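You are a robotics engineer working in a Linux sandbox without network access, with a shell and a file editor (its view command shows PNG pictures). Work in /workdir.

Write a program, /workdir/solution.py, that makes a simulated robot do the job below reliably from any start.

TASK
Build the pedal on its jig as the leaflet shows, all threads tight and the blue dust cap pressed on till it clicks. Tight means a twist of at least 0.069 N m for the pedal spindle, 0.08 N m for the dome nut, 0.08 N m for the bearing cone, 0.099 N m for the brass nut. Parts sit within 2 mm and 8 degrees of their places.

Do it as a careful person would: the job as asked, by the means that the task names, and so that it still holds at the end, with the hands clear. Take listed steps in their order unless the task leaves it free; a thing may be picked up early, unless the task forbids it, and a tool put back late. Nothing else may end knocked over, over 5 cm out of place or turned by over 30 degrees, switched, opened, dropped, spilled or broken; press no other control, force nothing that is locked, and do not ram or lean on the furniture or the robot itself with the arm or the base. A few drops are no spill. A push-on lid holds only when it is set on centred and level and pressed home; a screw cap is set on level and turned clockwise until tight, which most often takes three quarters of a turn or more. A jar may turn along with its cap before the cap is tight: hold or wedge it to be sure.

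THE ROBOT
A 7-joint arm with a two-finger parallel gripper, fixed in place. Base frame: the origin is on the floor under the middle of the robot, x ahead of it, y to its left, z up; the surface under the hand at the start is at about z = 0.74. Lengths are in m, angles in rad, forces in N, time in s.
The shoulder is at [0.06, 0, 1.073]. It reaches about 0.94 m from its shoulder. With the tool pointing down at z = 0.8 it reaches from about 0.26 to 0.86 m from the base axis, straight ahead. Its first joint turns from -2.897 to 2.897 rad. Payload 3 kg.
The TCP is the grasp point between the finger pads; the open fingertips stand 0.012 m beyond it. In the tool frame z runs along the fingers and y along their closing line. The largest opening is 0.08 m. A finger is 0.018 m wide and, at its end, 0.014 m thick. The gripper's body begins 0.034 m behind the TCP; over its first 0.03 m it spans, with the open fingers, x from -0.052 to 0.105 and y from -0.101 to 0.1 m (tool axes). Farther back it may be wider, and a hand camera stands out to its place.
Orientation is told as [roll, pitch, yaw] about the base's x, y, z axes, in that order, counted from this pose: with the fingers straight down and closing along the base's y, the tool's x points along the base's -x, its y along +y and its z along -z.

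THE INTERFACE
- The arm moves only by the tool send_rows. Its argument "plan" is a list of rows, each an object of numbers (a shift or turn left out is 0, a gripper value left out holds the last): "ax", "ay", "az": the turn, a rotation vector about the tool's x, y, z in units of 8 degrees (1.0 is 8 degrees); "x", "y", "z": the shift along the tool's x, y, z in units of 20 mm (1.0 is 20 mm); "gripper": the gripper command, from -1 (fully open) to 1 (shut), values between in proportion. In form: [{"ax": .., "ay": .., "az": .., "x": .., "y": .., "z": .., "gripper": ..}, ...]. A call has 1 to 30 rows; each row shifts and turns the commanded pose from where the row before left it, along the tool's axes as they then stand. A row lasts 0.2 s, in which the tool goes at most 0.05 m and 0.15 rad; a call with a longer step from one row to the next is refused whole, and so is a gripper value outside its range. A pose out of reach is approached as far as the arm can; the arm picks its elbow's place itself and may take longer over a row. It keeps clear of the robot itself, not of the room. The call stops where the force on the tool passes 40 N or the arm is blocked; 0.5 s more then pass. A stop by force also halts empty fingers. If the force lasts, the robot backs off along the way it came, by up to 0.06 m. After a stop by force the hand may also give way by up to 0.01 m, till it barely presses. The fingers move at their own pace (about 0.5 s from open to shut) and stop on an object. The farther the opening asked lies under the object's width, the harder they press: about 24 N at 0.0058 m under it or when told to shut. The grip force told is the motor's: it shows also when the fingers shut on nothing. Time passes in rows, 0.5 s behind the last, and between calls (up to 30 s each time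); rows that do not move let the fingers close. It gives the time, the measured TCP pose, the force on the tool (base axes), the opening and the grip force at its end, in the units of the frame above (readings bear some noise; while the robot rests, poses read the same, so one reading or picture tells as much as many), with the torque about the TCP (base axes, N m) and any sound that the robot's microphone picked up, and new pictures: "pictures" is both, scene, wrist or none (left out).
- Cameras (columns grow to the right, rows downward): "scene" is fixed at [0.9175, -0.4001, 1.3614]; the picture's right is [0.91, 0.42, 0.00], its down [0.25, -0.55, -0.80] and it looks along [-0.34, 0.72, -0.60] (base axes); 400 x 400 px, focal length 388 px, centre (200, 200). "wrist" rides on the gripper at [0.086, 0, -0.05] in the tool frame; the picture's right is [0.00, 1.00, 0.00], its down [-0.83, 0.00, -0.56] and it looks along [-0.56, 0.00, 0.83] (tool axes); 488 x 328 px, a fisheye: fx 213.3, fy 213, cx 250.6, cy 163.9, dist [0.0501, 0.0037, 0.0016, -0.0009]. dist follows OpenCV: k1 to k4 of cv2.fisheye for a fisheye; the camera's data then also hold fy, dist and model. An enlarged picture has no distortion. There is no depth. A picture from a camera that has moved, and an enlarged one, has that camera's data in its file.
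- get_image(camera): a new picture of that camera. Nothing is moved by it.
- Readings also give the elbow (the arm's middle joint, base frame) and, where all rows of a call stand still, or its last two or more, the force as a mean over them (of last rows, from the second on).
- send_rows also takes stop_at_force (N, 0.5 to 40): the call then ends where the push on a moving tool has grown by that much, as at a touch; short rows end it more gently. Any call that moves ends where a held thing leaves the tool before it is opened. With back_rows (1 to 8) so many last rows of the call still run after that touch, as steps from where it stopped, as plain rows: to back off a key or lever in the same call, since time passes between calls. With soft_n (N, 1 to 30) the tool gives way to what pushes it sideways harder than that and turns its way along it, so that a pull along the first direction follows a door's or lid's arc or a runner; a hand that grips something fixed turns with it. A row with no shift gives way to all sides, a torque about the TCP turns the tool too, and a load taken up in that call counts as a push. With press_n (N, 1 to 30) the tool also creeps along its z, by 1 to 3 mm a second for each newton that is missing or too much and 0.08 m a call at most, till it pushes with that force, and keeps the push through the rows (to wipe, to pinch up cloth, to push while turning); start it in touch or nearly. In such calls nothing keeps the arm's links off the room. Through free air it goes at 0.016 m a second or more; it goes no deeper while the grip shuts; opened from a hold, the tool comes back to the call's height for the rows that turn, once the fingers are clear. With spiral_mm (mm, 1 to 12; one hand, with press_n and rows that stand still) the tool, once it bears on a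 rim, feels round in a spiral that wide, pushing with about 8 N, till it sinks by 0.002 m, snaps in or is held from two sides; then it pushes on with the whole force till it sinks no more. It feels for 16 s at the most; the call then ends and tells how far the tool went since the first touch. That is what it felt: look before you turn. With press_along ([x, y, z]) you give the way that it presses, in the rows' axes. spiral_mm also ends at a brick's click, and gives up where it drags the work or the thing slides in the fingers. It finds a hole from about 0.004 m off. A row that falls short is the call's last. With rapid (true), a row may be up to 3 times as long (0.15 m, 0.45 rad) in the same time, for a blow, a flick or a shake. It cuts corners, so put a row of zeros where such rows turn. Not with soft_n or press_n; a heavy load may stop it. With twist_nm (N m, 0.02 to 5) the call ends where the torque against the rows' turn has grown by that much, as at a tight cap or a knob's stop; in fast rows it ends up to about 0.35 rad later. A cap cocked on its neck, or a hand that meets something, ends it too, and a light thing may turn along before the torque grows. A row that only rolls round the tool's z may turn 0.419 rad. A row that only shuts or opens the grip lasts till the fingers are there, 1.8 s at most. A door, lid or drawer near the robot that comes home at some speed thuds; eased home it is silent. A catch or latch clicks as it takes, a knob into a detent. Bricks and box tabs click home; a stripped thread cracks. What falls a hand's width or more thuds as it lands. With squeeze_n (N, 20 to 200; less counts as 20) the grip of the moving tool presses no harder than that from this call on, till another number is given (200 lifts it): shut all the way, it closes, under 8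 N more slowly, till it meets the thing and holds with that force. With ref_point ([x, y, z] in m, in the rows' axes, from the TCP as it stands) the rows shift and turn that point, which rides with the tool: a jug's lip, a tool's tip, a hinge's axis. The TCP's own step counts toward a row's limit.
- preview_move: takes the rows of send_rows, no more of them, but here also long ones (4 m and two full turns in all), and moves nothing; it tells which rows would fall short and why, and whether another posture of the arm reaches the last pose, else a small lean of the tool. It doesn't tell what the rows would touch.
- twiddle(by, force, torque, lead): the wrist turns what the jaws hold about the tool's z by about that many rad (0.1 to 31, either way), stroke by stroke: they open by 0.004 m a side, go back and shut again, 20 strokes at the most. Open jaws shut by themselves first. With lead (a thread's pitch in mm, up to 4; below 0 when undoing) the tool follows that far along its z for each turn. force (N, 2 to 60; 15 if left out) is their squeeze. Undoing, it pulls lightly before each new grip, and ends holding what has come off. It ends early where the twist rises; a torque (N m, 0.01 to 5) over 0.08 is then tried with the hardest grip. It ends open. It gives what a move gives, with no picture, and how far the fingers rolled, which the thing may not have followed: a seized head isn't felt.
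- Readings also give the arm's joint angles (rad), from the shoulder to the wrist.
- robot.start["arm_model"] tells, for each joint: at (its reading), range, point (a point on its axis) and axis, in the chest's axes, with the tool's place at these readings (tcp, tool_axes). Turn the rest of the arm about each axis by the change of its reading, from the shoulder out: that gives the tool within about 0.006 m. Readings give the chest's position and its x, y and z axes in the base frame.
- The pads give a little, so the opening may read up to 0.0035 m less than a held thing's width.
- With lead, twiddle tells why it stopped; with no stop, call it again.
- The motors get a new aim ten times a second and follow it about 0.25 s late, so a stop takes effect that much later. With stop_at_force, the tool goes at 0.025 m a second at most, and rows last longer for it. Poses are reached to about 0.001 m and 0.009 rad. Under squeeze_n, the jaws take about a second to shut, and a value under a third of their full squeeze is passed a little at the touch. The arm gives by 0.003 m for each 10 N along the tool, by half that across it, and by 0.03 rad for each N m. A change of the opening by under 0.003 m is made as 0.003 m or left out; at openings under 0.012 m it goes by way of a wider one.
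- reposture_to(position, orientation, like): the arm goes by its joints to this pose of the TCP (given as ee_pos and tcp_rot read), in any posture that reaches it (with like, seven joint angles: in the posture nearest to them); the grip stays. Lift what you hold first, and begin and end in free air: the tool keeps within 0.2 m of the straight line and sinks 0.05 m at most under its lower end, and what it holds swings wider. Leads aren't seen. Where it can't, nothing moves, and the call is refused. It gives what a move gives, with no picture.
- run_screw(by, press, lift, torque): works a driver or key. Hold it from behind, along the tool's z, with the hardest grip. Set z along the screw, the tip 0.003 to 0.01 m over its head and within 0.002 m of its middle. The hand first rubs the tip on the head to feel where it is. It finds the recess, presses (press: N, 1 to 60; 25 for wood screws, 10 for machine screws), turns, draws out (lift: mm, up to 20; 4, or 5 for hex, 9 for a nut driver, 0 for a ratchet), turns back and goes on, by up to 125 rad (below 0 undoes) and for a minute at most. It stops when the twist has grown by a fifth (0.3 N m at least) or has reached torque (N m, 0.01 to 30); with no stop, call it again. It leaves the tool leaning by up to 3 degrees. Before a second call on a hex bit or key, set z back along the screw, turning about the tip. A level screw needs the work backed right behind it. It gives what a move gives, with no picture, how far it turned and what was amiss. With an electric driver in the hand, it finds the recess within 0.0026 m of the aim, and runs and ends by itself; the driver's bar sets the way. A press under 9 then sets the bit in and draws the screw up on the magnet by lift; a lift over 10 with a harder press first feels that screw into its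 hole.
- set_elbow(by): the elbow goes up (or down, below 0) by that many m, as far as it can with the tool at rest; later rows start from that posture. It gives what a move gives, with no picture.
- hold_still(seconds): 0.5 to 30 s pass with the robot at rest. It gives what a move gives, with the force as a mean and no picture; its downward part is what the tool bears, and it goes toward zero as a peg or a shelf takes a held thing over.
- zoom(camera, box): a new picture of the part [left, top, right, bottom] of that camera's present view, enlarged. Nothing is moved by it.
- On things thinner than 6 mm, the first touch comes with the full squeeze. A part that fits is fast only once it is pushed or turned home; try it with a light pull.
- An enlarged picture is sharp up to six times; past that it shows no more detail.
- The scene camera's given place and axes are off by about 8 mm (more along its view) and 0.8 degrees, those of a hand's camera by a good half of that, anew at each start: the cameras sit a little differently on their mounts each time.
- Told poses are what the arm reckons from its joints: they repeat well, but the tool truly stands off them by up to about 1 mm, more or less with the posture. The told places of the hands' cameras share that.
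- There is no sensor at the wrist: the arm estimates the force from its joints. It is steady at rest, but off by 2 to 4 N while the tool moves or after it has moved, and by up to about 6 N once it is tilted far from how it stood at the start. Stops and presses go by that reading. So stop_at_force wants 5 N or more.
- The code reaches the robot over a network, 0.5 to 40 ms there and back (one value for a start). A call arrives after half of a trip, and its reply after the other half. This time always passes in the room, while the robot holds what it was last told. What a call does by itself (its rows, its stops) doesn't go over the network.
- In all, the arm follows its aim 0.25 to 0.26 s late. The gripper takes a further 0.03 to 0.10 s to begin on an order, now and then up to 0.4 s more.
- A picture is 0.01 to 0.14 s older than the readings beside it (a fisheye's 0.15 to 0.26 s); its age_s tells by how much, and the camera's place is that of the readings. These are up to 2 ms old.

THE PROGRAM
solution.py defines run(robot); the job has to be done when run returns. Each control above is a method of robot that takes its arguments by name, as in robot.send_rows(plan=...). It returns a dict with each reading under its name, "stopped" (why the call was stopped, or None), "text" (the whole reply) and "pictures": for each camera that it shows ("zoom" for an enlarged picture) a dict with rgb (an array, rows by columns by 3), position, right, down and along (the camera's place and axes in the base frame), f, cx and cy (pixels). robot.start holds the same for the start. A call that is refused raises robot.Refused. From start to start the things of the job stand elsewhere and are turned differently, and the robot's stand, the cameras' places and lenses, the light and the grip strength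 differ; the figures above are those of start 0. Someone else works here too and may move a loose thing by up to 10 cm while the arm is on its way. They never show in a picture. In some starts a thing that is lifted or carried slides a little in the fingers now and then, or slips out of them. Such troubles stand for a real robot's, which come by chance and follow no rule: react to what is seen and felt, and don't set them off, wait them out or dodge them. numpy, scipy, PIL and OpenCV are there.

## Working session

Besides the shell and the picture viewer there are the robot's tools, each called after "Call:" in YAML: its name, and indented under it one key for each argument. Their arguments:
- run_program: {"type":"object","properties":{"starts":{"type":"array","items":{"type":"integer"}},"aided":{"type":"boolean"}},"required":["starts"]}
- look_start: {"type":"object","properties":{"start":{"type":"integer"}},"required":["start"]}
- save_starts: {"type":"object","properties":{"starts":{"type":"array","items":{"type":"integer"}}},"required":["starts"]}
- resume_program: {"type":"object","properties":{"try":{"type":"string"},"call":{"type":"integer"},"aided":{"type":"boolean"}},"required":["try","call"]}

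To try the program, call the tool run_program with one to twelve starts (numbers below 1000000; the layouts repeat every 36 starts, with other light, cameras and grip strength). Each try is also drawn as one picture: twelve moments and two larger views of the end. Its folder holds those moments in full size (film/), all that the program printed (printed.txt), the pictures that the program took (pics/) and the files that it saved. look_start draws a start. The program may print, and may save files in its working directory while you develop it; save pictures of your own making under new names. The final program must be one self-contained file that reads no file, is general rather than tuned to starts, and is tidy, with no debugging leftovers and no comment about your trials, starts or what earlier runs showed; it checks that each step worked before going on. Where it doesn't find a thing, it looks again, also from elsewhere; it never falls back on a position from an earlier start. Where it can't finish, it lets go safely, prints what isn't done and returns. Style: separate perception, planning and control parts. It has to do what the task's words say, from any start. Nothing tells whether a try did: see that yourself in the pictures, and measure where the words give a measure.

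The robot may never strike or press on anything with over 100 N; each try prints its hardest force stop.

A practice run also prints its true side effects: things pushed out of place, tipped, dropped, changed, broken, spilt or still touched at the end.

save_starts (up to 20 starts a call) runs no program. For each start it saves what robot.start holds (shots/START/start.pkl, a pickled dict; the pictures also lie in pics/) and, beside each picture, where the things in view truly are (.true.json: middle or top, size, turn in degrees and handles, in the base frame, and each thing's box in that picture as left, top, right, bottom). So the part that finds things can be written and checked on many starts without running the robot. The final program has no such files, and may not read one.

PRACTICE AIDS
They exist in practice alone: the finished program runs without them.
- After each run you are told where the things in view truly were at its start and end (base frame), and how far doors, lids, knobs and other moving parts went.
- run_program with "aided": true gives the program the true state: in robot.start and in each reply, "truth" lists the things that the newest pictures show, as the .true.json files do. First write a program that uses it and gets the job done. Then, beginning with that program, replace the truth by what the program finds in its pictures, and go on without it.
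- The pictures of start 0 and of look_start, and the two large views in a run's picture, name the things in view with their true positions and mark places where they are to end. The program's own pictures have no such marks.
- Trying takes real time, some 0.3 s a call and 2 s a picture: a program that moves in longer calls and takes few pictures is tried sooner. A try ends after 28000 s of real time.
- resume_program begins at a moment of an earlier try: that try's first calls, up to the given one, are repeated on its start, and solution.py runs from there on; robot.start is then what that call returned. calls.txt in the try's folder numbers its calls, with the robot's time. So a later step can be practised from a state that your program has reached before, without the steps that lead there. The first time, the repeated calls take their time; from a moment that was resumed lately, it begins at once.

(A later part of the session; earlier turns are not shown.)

View /workdir/runs/058_start726/film.png

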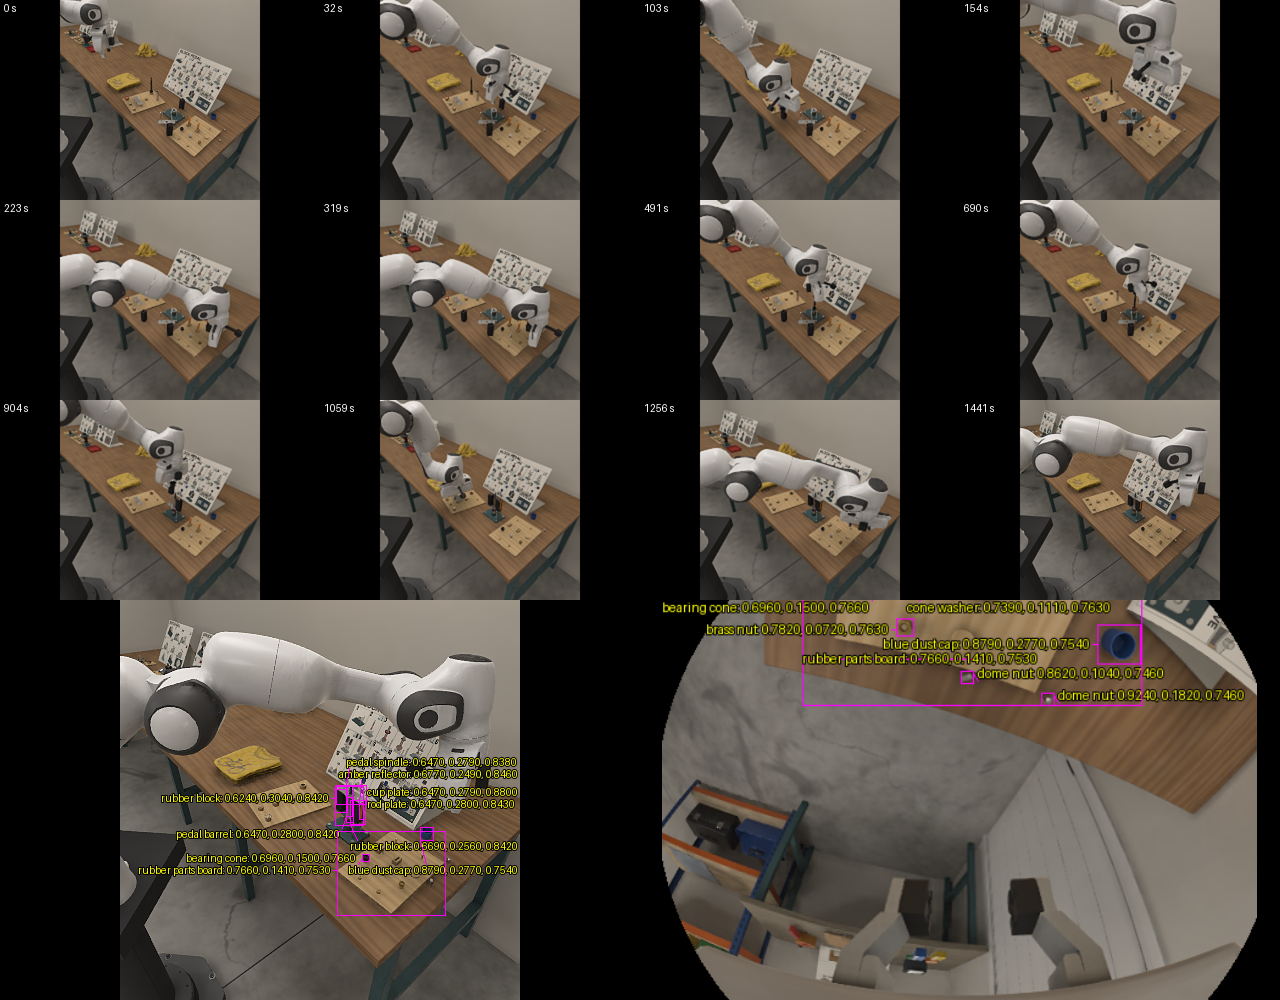

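View /tmp/m2.png

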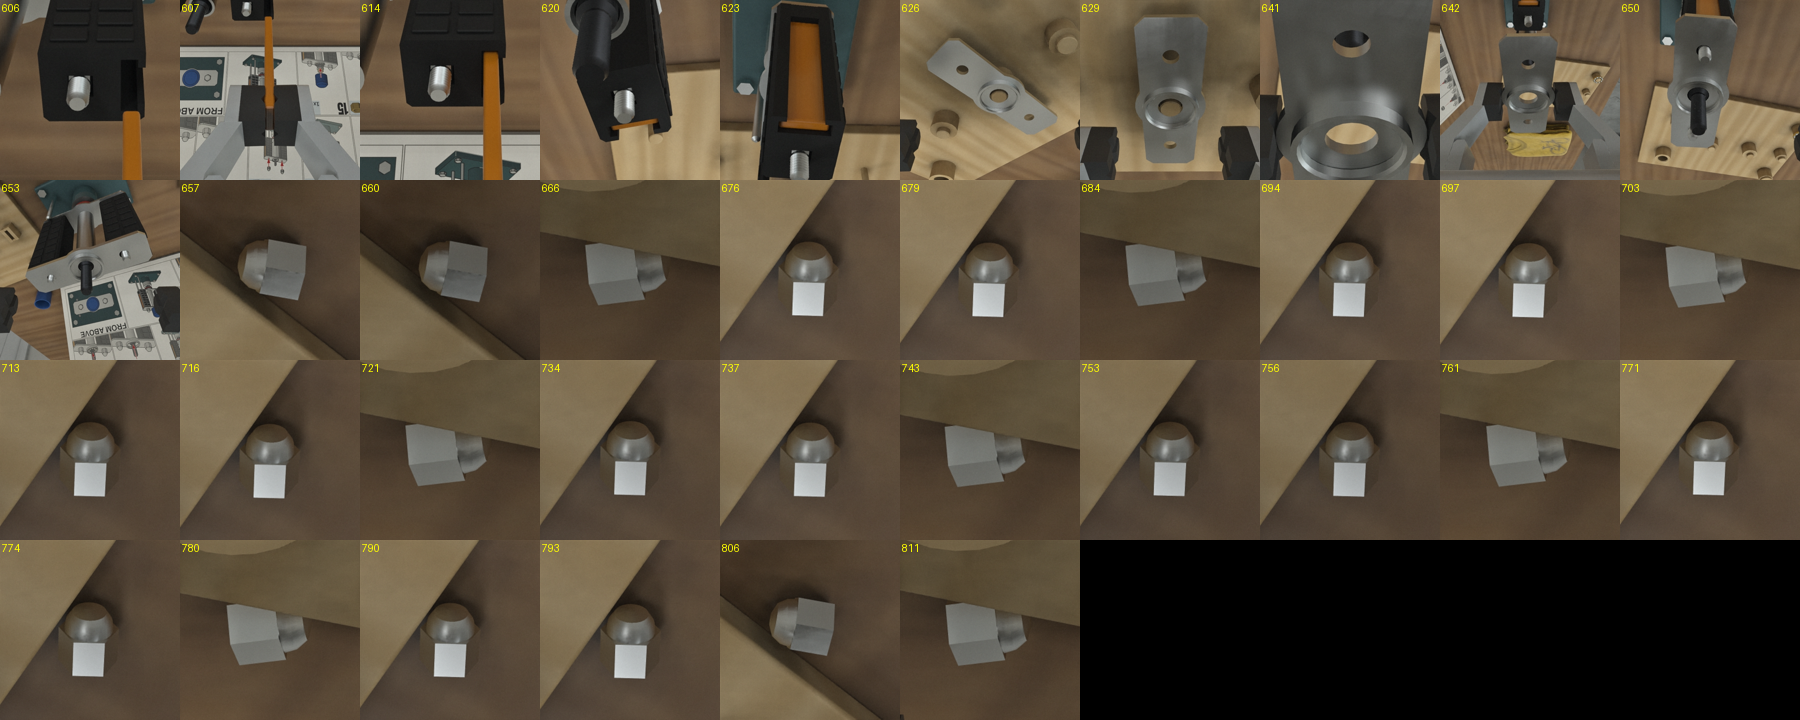

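```bash
cd /workdir && cat src/44_grasp.py
```

```text
@dataclass(eq=False)
class Grip:
    """One way in which the jaws can hold a kind of part."""

    hold: Pose          # the part in the tool's frame
    contact: np.ndarray     # the point of the part that lies between the pads
    width: float
    cost: float = 0


@dataclass
class Stop:
    """A place where the jaws open or shut, reached by a straight way down."""

    tool: Pose
    rise: float         # length of the way down
    opening: float
    joints: np.ndarray
    cost: float
    onward: list        # poses through which the tool goes on from there


@dataclass
class Plan:
    pose: Pose          # the part's pose as the grip takes it
    grip: Grip
    pick: Stop
    place: Stop

    @property
    def cost(self):
        return self.grip.cost + self.pick.cost + self.place.cost


# Points of the pad (tool's x and z, mm) that can take the contact, and what each costs.
PADS = ((0, 4, 0), (0, 8, 0.3), (4.5, 8.5, 0.9), (-4.5, 8.5, 0.9), (5, 9.3, 2), (-5, 9.3, 2), (0, 10.5, 3),
        (5.5, 10.3, 4), (-5.5, 10.3, 4))
# Gap between each open finger and the part, margin to other things, and what each costs.
ROOMS = ((5 * MM, 3.5 * MM, 0), (3 * MM, 1.6 * MM, 0.9), (4 * MM, 0.8 * MM, 2), (1.8 * MM, 0.8 * MM, 3))
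EASY, HARD, UTMOST = 6, 18, 40  # costs of plans that are taken at once, after a detour, and if nothing else helps
HOVER = 22          # mm over its mate at which a part is looked at; it may have slid down in the jaws
BLADE_GAP = 2.5 * MM    # between a part and the blade that comes down behind it
SKEWS = (12, -12, 24, -24, 36, -36)     # degrees by which jaws that cannot come square to a part may turn it
QUARTERS = (0.25, 0.5, 0.75, 1)


@functools.cache
def grips(kind):
    found = []
    ranked = [*enumerate(kind.pinches), *enumerate(kind.makeshifts, 6)]
    for i, (line, width, points) in ranked:
        down = X if line[2] else -Z
        base = np.column_stack([np.cross(line, down), line, down])
        for j, point in enumerate(np.array(points) * MM):
            sides = (0, 180) if line[2] or point[:2].any() else (0,)
            for lean, side in itertools.product(range(-180, 180, 5), sides):
                R = base @ rot(lean * DEG * Y) @ rot(side * DEG * Z)
                for x, z, cost in PADS:
                    hold = Pose(point - R @ [x * MM, 0, z * MM], R).inv()
                    found.append(Grip(hold, point, width * MM, 1.5 * i + 0.5 * j + cost))
    return found


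@functools.cache
def stances(most, slant):
    """Leans of the hand up to `most` degrees, and its axes at each with the closing line at a slant either way."""
    angles = np.array(list(itertools.product(range(-most, most + 1, 5), {slant, -slant}))) * DEG
    return angles[:, 0], np.array([tool_axes(0, lean) @ rot(side * X) for lean, side in angles])


def lean_of(tool):
    return math.acos(np.clip(-tool.R[2, 2], -1, 1))


def wrist_cost(joints):
    """Prefers postures with the last joint near the middle of its range and the arm at ease."""
    return 0.08 * (joints[6] + 0.785) ** 2 + 0.15 * joints[2] ** 2 + strain(joints)


def shaft(tool):
    """Poses on the straight way down to one."""
    return [tool.shifted(height * MM * Z) for height in (0, 7, 15, 30, 50, 80, 120)]


def cheapest_stop(stops):
    return min(filter(None, stops), key=lambda stop: stop.cost, default=None)


class Planner:
    """Finds grips that suit both the place where a part lies and the place where it is to go."""

    def __init__(self, world, kinematics, caution=0.0):
        self.world, self.kinematics = world, kinematics
        self.caution = caution  # room that the hand's body wants wherever it takes a part
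        self.failures = []      # tool poses at which something went wrong

    def space(self, without=()):
        return Space(self.world, self.kinematics, self.world.bodies(without))

    def doubt(self, tool):
        """The cost of going where something went wrong before."""
        return sum(4 for failed in self.failures if np.dot(tool.gap(failed), (50, 3)) < 1)

    def fitting(self, part, step, limit=HARD, ignoring=()):
        """The best way to take a part straight to its step, or None."""
        space = self.space([part, *ignoring])
        return self.cheapest(space, part, lambda grip: self.lean_cost(grip, step.lean),
                             lambda grip: self.install(space, part, grip, step), limit)

    def transfer(self, part, ignoring=(), skews=SKEWS):
        """The best way to take a part to a roomy spot and leave it there more upright, or None."""
        space = self.space([part, *ignoring])
        spots = self.spots(part, space)
        best = functools.partial(self.cheapest, space, part, lambda grip: self.landing(grip, part.kind)[0],
                                 lambda grip: next(self.set_downs(space, part, grip, spots), None), 60)
        plan = best() or best(skews)
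        if plan and (plan.place.tool @ plan.grip.hold).tilt > 45 * DEG:
            least = math.inf
            for stop in itertools.islice(self.set_downs(space, part, plan.grip, spots), 30):
                pose = stop.tool @ plan.grip.hold
                cost = self.prospect(space, part, self.world.settled(part, pose) or pose)
                if cost + stop.cost < least:
                    plan.place, least = stop, cost + stop.cost
                if cost < 1:
                    break
        return plan

    def prospect(self, space, part, pose, depth=15):
        """How much dearer than in the open it will be to turn the part up from that pose."""
        def ending(grip):
            return self.lean_cost(grip) if part.kind.slender else self.landing(grip, part.kind)[0]

        alone = Space(self.world, self.kinematics, [(part.shape, pose)])
        options = sorted(((cost + ending(grip), seen_as, grip)
                          for cost, seen_as, grip in self.candidates(part.kind, pose)), key=rating)
        options = list(itertools.islice((option for option in options if self.clasps(alone, *option[1:])), depth))
        feasible = (cost - options[0][0] for cost, seen_as, grip in options if self.pick(space, alone, seen_as, grip))
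        return HARD if self.world.covered(part, pose) else next(feasible, HARD)

    def obstacle(self, part, step=None):
        """Another loose part without which this one could be moved, or fitted with ease; or None."""
        world = self.world
        near = world.seat(step).p if step else part.centre
        others = world.strays() if step else [other for other in world.loose() if other.pose and not other.kind.slender]
        others = [other for other in others if other is not part and np.linalg.norm((other.centre - near)[:2]) < 0.16]
        for other in sorted(others, key=lambda other: (world.on_peg(other), np.linalg.norm(other.centre - near))):
            if self.fitting(part, step, EASY, [other]) if step else self.transfer(part, [other]):
                return other
        return None

    def awkward(self):
        """Rehearses the steps to come. Gives the stray parts that would be hard to take or in the way."""
        world = copy.copy(self.world)
        world.parts = [part if part in world.built else copy.copy(part) for part in world.parts]
        world.built = list(world.built)
        real, found = dict(zip(world.parts, self.world.parts)), []
        rehearsal = Planner(world, self.kinematics, caution=9 * MM)
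        for step in STEPS[len(world.built):]:
            part = world.part_for(step)
            if part in world.strays() and not rehearsal.fitting(part, step, EASY):
                found.append(rehearsal.obstacle(part, step) or part)
                found[-1].pose = None
            part.pose = world.seat(step)
            world.built.append(part)
        return [real[part] for part in found]

    def cheapest(self, space, part, least_cost, place, limit, skews=(0,)):
        """The best plan that costs less than the limit. `place` gives the stop where a grip ends."""
        if self.world.covered(part, part.pose):
            return None
        alone = Space(self.world, self.kinematics, [(part.shape, part.pose)])
        place, best, patience = functools.cache(place), None, 20
        options = [(cost + least_cost(grip) + abs(skew) / 4, pose, grip, skew)
                   for cost, pose, grip in self.candidates(part.kind, part.pose) for skew in skews]
        for bound, pose, grip, skew in sorted(options, key=rating):
            if bound > limit or patience == 0:
                break
            pick = self.pick(space, alone, pose, grip, skew)
            if pick and place(grip):
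                plan, patience = Plan(pose, grip, pick, place(grip)), patience - 1
                if plan.cost < limit:
                    best, limit = plan, plan.cost
        return best

    def candidates(self, kind, pose):
        """Grips of a part in that pose that keep the hand above the table, with their least costs."""
        if not kind.period:
            toward = pose.R[2] if 10 * DEG < pose.tilt < 170 * DEG else self.world.jig.pose.R[:, 0] @ pose.R
            pose = pose @ Pose(R=rot(heading(toward) * Z))
        options = grips(kind)
        tools = [grip.hold.inv() for grip in options]
        Rs, ps = np.array([tool.R for tool in tools]), np.array([tool.p for tool in tools])
        outline = np.vstack([HAND.hull, FINGERS[1].hull, FINGERS[-1].hull])
        found = []
        for twin in kind.twins:
            seen_as = pose @ twin
            ups = seen_as.R[2] @ Rs
            lean, slant = np.arccos(np.clip(-ups[:, 2], -1, 1)), np.arcsin(np.clip(np.abs(ups[:, 1]), 0, 1))
            low = (ups @ outline.T).min(1) + seen_as(ps)[:, 2]
            for i in np.flatnonzero((lean < 66 * DEG) & (slant < 32 * DEG) & (low > self.world.level + 0.4 * MM)):
                found.append((options[i].cost + self.pick_cost(lean[i], slant[i]), seen_as, options[i]))
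        return found

    @staticmethod
    def pick_cost(lean, slant):
        return (lean / (30 * DEG)) ** 2 + lean / (60 * DEG) + (slant / (15 * DEG)) ** 2

    @staticmethod
    def lean_cost(grip, lean=0):
        """The cost of a grip that holds the part upright with the hand at another lean (degrees) than that one."""
        off = abs(lean_of(grip.hold) / DEG - lean)
        return (off / 25) ** 2 + off / 30 + 0.4 * (off > 1) if off < (11 if lean else 96) else math.inf

    @staticmethod
    def room(space, tools, width):
        """The best opening with which the hand fits at all the poses, and its cost; or None."""
        def fitting(gap, margin, cost):
            opening = width and min(max(width + 2 * gap, 0.0125), 0.08)
            return all(space.hand_fits(tool, opening, margin) for tool in tools) and (opening, cost)

        tightest = fitting(*ROOMS[-1])
        return next(filter(None, itertools.starmap(fitting, ROOMS[:-1])), tightest) if tightest else None

    @staticmethod
    def shade(space, tool, points):
        """The share of the points that other things hide from the hand's camera."""
        return np.mean(hidden_from((tool @ CAMERA_MOUNT).p, points, space.bodies))

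    def stop(self, space, tool, rise, width, cost, onward=()):
        """The stop at a tool pose, if the hand and the arm can get down to it."""
        room = self.kinematics.within_reach(tool) and self.room(space, shaft(tool) + list(onward), width)
        if not room:
            return None
        top = tool.shifted(rise * Z)
        joints = space.posture(top)
        postures = joints is not None and self.kinematics.follow(joints, between(top, tool, 0.05, 1) + list(onward))
        if not postures or not space.arm_fits(postures[-1]) or space.traps(top, joints):
            return None
        cost += room[1] + max(self.doubt(tool), self.doubt(top)) + max(map(wrist_cost, [joints, postures[-1]]))
        return Stop(tool, rise, room[0], joints, cost, onward)

    @staticmethod
    def clasps(alone, pose, grip):
        """Whether the hand can have that grip without meeting the part elsewhere, or the floor."""
        return alone.hand_fits(pose @ grip.hold.inv(), grip.width + 1.4 * MM, 0.4 * MM)

    def pick(self, space, alone, pose, grip, skew=0):
        """The stop for taking a part. With a skew, the jaws turn the part by so many degrees as they shut."""
        taken, (shape, _) = pose.turned(skew * DEG * Z, pose(grip.contact)), alone.bodies[0]
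        tool, width = taken @ grip.hold.inv(), min(grip.width + 0.8 * MM * abs(skew), 0.076)
        if not (self.kinematics.within_reach(tool) and space.hand_fits(tool, width + 3.6 * MM, 0.8 * MM)
                and self.clasps(alone, pose, grip)):
            return None
        if skew and (space.touches(shape, taken.shifted(2 * MM * Z), 0) or not alone.hand_fits(tool, width)):
            return None
        if self.caution and space.touches(HAND, tool, self.caution, 0):
            return None
        rise = max(pose(shape.hull)[:, 2].max() - tool.p[2] + 0.022, 0.02)
        cost = self.pick_cost(lean_of(tool), math.asin(abs(tool.R[2, 1]))) + abs(skew) / 4
        stop = self.stop(space, tool, rise, width, cost)
        way_up = (tool.shifted(share * rise * Z) for share in QUARTERS[:3])
        if stop is None or not all(alone.hand_fits(higher, stop.opening) for higher in way_up):
            return None
        stop.cost += 3 * self.shade(space, tool.shifted(rise * Z), pose(shape.core[:12]))
        return stop

    def install(self, space, part, grip, step):
        """The best stop at which the hand can let a part go onto the pedal."""
        world = self.world
        depth = step.release - (step.deepest or step.seat)
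        heights = step.release - depth * steps(depth, 2.5 if depth > 5 else 1)
        seats = [world.seat(step, height) for height in heights]
        crowd = Space(world, self.kinematics, [body for body in world.bodies(world.fixed()) if body in space.bodies])
        if any(crowd.touches(part.shape, seat, 3 * MM) for seat in seats[::-3]):
            return None
        if step.thread:
            return self.first_stroke(space, step, grip)
        found = []
        for turn in part.kind.turns[::1 if part.kind.period else 2]:
            tools = [seat @ turn @ grip.hold.inv() for seat in seats]
            for gap, margin, _ in ROOMS:
                fits = functools.partial(space.hand_fits, opening=grip.width + 2 * gap, margin=margin)
                free = list(itertools.takewhile(fits, tools))
                if free:
                    cost = 1.2 * (len(tools) - len(free)) / (len(tools) - 1) + self.lean_cost(grip, step.lean)
                    cost += 0.2 * abs(tools[0].R[:, 1] @ world.jig.pose.R[:, 0])
                    found.append((cost, free[-1], (step.entry + HOVER - heights[len(free) - 1]) * MM))
        best = None
        for cost, tool, rise in sorted(found, key=rating):
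            stop = (best is None or cost < best.cost) and self.stop(space, tool, rise, grip.width, cost)
            if stop:
                stop.cost += self.shade(space, tool, seats[-1](part.shape.core[:12]))
                best = stop if best is None or stop.cost < best.cost else best
        return best

    def first_stroke(self, space, step, grip):
        """The stop at which a held part meets its thread, with room to give it the first turn."""
        tool = self.world.seat(step, step.thread.bites) @ grip.hold.inv()
        for extra, middles, sweep in ((0, (0, 180), SWEEP), (1, (90, 270), SWEEP), (2, (45, 135, 225, 315), SWEEP),
                                      (EASY, range(0, 360, 30), SWEEP / 3)):
            stop = self.stroke(space, step, tool, grip.width, middles, sweep)
            if stop:
                stop.cost += extra + self.lean_cost(grip, step.lean)
                return stop
        return None

    def screwing(self, space, step):
        """The stop from which the later strokes on a thread begin, at their lowest."""
        tool = Pose(self.world.seat(step, step.thread.level(step.seat)).p, tool_axes(0))
        return self.stroke(space, step, tool, KINDS[step.part].pinches[0][1] * MM, (0, 180))

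    def stroke(self, space, step, tool, width, middles, sweep=SWEEP):
        """The best stop for a stroke about the thread's axis that is centred on one of the headings."""
        axis, found = self.world.seat(step).p, []
        for middle in middles:
            start = tool.turned((self.world.jig.pose.yaw + middle * DEG + sweep / 2 - facing(tool)) * Z, axis)
            turned = [start.turned(-share * sweep * Z, axis) for share in QUARTERS]
            found.append(self.stop(space, start, (step.entry + HOVER - step.thread.bites) * MM, width, 0, turned))
        return cheapest_stop(found)

    def pressing(self, space, step):
        """The stop at which the shut fingertips rest on top of a part that is in its seat."""
        top = self.world.seat(step).p + (KINDS[step.part].shape.high[2] + TIPS) * Z
        found = [self.stop(space, Pose(top, tool_axes(yaw * DEG)), 0.02, 0, 0) for yaw in range(0, 360, 45)]
        return cheapest_stop(found)

    def squaring(self, space, step):
        """The stop at which the jaws can shut on the outer half of a block, under the cup plate."""
        seat = self.world.nominal(step)
        pads = Pose(np.array([11, 0, 56]) * MM)
        tools = [seat @ pads.turned(lean * DEG * Y) @ Pose(R=tool_axes(yaw)) @ Pose(-5 * MM * Z)
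                 for yaw in (0, math.pi) for lean in (0, 10, 20)]
        return cheapest_stop([self.stop(space, tool, 0.04, 0.04, self.pick_cost(lean_of(tool), 0)) for tool in tools])

    @staticmethod
    @functools.cache
    def landing(grip, kind):
        """The cost, the tool's axes and the TCP's height for setting a part down as upright as can be."""
        size = kind.shape.high - kind.shape.low
        flat = size[2] < 0.1 * size[0]
        leans, axes = stances(70 if flat else 55, 22 if flat and abs(grip.hold.R[1, 2]) > 0.9 else 0)
        ups = axes[:, 2]
        resting = -(ups @ grip.hold(kind.shape.hull).T).min(1)
        lowest = np.minimum((ups @ HAND.hull.T).min(1) - 3 * MM, (ups @ FINGERS[1].hull.T).min(1) - 1.2 * MM)
        drops = np.maximum(-lowest - resting, 0)
        best = math.inf, None, 0
        for i in np.flatnonzero(drops <= (3.5 * MM if size[2] < 0.035 else 0)):
            up = ups[i] @ grip.hold.R
            rest = kind.nearest_rest(up)
            topple, on_end = math.acos(min(1, rest @ up)) / DEG, abs(rest[2]) > 0.9
            stays = topple < (6 if on_end and size[2] > 0.035 else 72 if flat else 26)
            stays = stays and not (on_end and kind.slender)
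            tilt = 1 - (abs(rest[2]) if kind.reversible else rest[2])
            cost = 100 * (not stays) + 17 * tilt + 0.15 * topple + 0.5 * drops[i] / MM + (leans[i] / (30 * DEG)) ** 2
            best = min(best, (cost, axes[i], resting[i] + drops[i]), key=rating)
        return best

    def spots(self, part, space):
        """Bare places on the table within easy reach, roomiest first."""
        world, points = self.world, self.world.jig.pose(0.02 * lattice(19, 15, 0))

        def distance(others):
            return cKDTree(np.reshape(others, (-1, 3))[:, :2]).query(points[:, :2])[0]

        edge = np.array([world.edge_distance(point) for point in points])
        gap = distance(space.cloud) - part.shape.radius / 2
        tall = distance(space.cloud[space.heights > world.level + 0.04])
        reach, from_jig = distance(self.kinematics.shoulder), distance(world.jig.pose.p)
        merit = np.minimum(gap, 0.05) + 0.5 * np.minimum(tall, 0.11) + 0.4 * np.minimum(edge, 0.09) - 0.03 * from_jig \
            - 0.4 * np.maximum(np.abs(reach - 0.57) - 0.1, 0)
        if part.shape.high[2] > 0.04:
            merit += 0.5 * np.minimum(distance([other.centre for other in world.strays() if other is not part]), 0.13)
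        if part.pose is not None and part.uprightness(part.pose) > 0.9:
            merit[distance(part.centre) < 0.05] -= 0.1
        merit[(edge < 0.045) | (gap < 0.02) | (from_jig < 0.1) | (reach > 0.76)] = -np.inf
        found = []
        while len(found) < 6 and merit.max() > -np.inf:
            found.append(points[merit.argmax()])
            merit[np.linalg.norm(points - found[-1], axis=1) < 0.045] = -np.inf
        return found

    def set_downs(self, space, part, grip, spots):
        """The stops at which the hand can leave a part on the table, spot by spot, the better ones first."""
        cost, axes, height = self.landing(grip, part.kind)
        for rank, spot in enumerate(spots if cost < math.inf else []):
            found = []
            for yaw in heading(spot - self.kinematics.shoulder) + np.arange(-180, 180, 30) * DEG:
                tool = Pose(spot + (height + 0.3 * MM) * Z, rot(yaw * Z) @ axes)
                tool = tool.shifted((spot - (tool @ grip.hold)(part.shape.centre)) * [1, 1, 0])
                found.append(self.stop(space, tool, 0.02, grip.width, cost + 0.3 * rank))
            yield from sorted(filter(None, found), key=lambda stop: stop.cost)

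    def refuge(self, part, grip, peg):
        """A stop at which a held part goes back into the pose that it had on its peg, or else onto a bare spot."""
        space = self.space()
        stops = [self.stop(space, peg @ turn @ grip.hold.inv(), 0.04, grip.width, 0) for turn in part.kind.turns if peg]
        return cheapest_stop(stops) or next(self.set_downs(space, part, grip, self.spots(part, space)), None)

    def slides(self, space, part, means):
        """Straight slides that free a part, the cheapest first: the cost, a pose of what moves it, and the shift.

        `means` gives, for a shift, the costs and poses of the ways in which the part could be moved by that.
        """
        floor, brink, found = self.world.floor(part.centre), min(self.world.edge_distance(part.centre), 0.05), []
        for angle in np.arange(0, 360, 10) * DEG:
            for length in np.arange(5, 75, 5) * MM:
                shift = length * along(angle)
                end = part.pose.shifted(shift)
                lifted = (end.shifted(height * MM * Z) for height in (1.5, 3.5, 5.5))
                ways = not any(space.touches(part.shape, pose, 0, -DECK) for pose in lifted) and means(shift)
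                if not ways or self.world.edge_distance(part.centre + shift) < brink:
                    break
                if np.ptp(self.world.floor(end(part.shape.centre) + 4 * MM * lattice(1, 1, 0))) < MM:
                    fall = max(floor - np.percentile(self.world.floor(end(part.shape.core)), 80), 0)
                    dearer = self.prospect(space, part, end.shifted(-fall * Z), 500)
                    if dearer < HARD:
                        found += [(cost + dearer + 20 * length + 4 * (fall > MM), pose, shift) for cost, pose in ways]
                    if dearer < 3:
                        break
        return sorted(found, key=rating)

    def sweep(self, part, paddle):
        """The best way to take a reflector and push a small part with it to where the jaws can reach that."""
        space, blade, turns = self.space([part, paddle]), paddle.shape, paddle.kind.turns
        height = self.world.floor(part.centre) + 1.5 * MM

        def blades(shift):
            way, length = unit(shift), np.linalg.norm(shift) + BLADE_GAP
            rear = ((part.pose(part.shape.hull) - part.centre) @ way).min() - BLADE_GAP - blade.high[0]
            behind = upright([*(part.centre + rear * way)[:2], height], heading(way))
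            starts = [(abs(off) / 2, behind @ Pose(off * MM * Y)) for off in (0, 2, -2, 4, -4)]
            return [(cost, start) for cost, start in starts if not any(
                space.touches(blade, start.shifted(share * length * way), MM, 0) for share in steps(length, 4 * MM))]

        def push(grip, cost, start, shift):
            tool, stroke = start @ grip.hold.inv(), shift + BLADE_GAP * unit(shift)
            return self.stop(space, tool, 0.025, grip.width, cost, [tool.shifted(share * stroke) for share in QUARTERS])

        def place(grip):
            stops = (push(grip, cost, start @ turn, shift) for cost, start, shift in slides for turn in turns)
            return cheapest_stop(itertools.islice(filter(None, stops), 4))

        slides = self.slides(space, part, blades)
        return self.cheapest(self.space([paddle]), paddle, lambda grip: slides[0][0], place, UTMOST) if slides else None

    def drag(self, part):
        """The best stop from which the shut fingertips can draw a low part along to where the jaws can reach it."""
        if np.ptp(part.pose(part.shape.hull)[:, 2]) > 0.02:
            return None
        space = self.space([part])
        presses = [(cost, tool) for cost, tool in sorted(self.presses(part), key=rating)
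                   if self.kinematics.within_reach(tool) and self.room(space, shaft(tool), 0)]

        def fingers(shift):
            free = ((cost, tool) for cost, tool in presses
                    if all(space.hand_fits(tool.shifted(share * shift), 0) for share in QUARTERS[::-1]))
            return list(itertools.islice(free, 8))

        stops = (self.stop(space, tool, 0.02, 0, cost, [tool.shifted(share * shift) for share in QUARTERS])
                 for cost, tool, shift in self.slides(space, part, fingers)
                 if self.room(space, shaft(tool.shifted(shift)), 0))
        return cheapest_stop(itertools.islice(filter(None, stops), 40))

    def presses(self, part):
        """The costs and poses with which the shut fingertips rest on top of a part."""
        alone, skin = Space(self.world, self.kinematics, [(part.shape, part.pose)]), part.pose(part.shape.skin)
        size = part.shape.high - part.shape.low
        length = part.pose.R[:, size.argmax()] * (size.max() - 8 * MM)
        for share in steps(np.linalg.norm(length), 0.015) - 0.5:
            spot = part.centre + share * length
            top = skin[np.argmax(skin[:, 2] - 0.3 * np.linalg.norm((skin - spot)[:, :2], axis=1))]
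            for yaw, lean, aside in itertools.product(range(0, 360, 15), (0, 15, -15, 30, -30, -45), (0, 1, -1)):
                R = tool_axes(yaw * DEG, lean * DEG)
                tool = Pose(top - R @ [8.4 * MM * np.sign(-R[2, 0].round(3)), 0.01 * aside, TIPS], R)
                if alone.hand_fits(tool.shifted(MM * Z), 0, 0.1 * MM):
                    yield 2 * abs(share) + 2 * abs(aside) + self.pick_cost(abs(lean) * DEG, 0), tool

    def station(self, space, eye, yaw, lean=0.0):
        """A tool pose and posture with the camera at a point, or as little nearer the robot as need be."""
        R = tool_axes(yaw, lean)
        inward = unit((self.kinematics.shoulder - eye) * [1, 1, 0])
        for shift in (0, 0.03, 0.06, -0.03, 0.1, -0.06, 0.15, -0.1, 0.2, -0.15, -0.2, -0.26):
            tool = Pose(eye + shift * inward - R @ CAMERA_MOUNT.p, R)
            joints = space.posture(tool) if space.hand_fits(tool, 0.08, 12 * MM) else None
            if joints is not None:
                return tool, joints
        return None

    def viewpoint(self, space, points, joints, other_eyes=()):
        """A tool pose and posture for a clear, near look at the points, from another side than the other eyes."""
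        centre, top = points.mean(0), points[:, 2].max()
        offsets, heights = ((0.01, 0), (0.06, 0), (0.06, 20), (0, -15)), (0.035, 0.07, 0.11, 0.16, 0.22)
        options = []
        for yaw, (back, lean), height in itertools.product(np.arange(0, 360, 20) * DEG, offsets, heights):
            tool = Pose([*(centre - back * along(yaw))[:2], top + height], tool_axes(yaw, lean * DEG))
            sight = (tool @ CAMERA_MOUNT).p - centre
            cost = 14 * np.linalg.norm(sight) + abs(lean) / 40 + 3 * max(0, 0.6 - unit(sight)[2])
            for other_eye in other_eyes:
                apart = math.acos(np.clip(unit(sight) @ unit(other_eye - centre), -1, 1))
                cost += 5 * max(0, 0.75 - apart) + 0.3 * apart
            options.append((cost, tool))
        best = math.inf, None
        for cost, tool in sorted(options, key=rating):
            way_down = (space.hand_fits(tool.shifted(height * Z), 0.08, 10 * MM) for height in (0, 0.03, 0.06))
            if cost < best[0] and self.kinematics.within_reach(tool) and all(way_down):
                cost += 5 * self.shade(space, tool, points) + self.doubt(tool)
                posture = space.posture(tool) if cost < best[0] else None
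                if posture is not None and not space.traps(tool, posture):
                    cost += 0.15 * abs(posture - joints).max() + strain(posture)
                    best = min(best, (cost, (tool, posture)), key=rating)
        return best[1]
```

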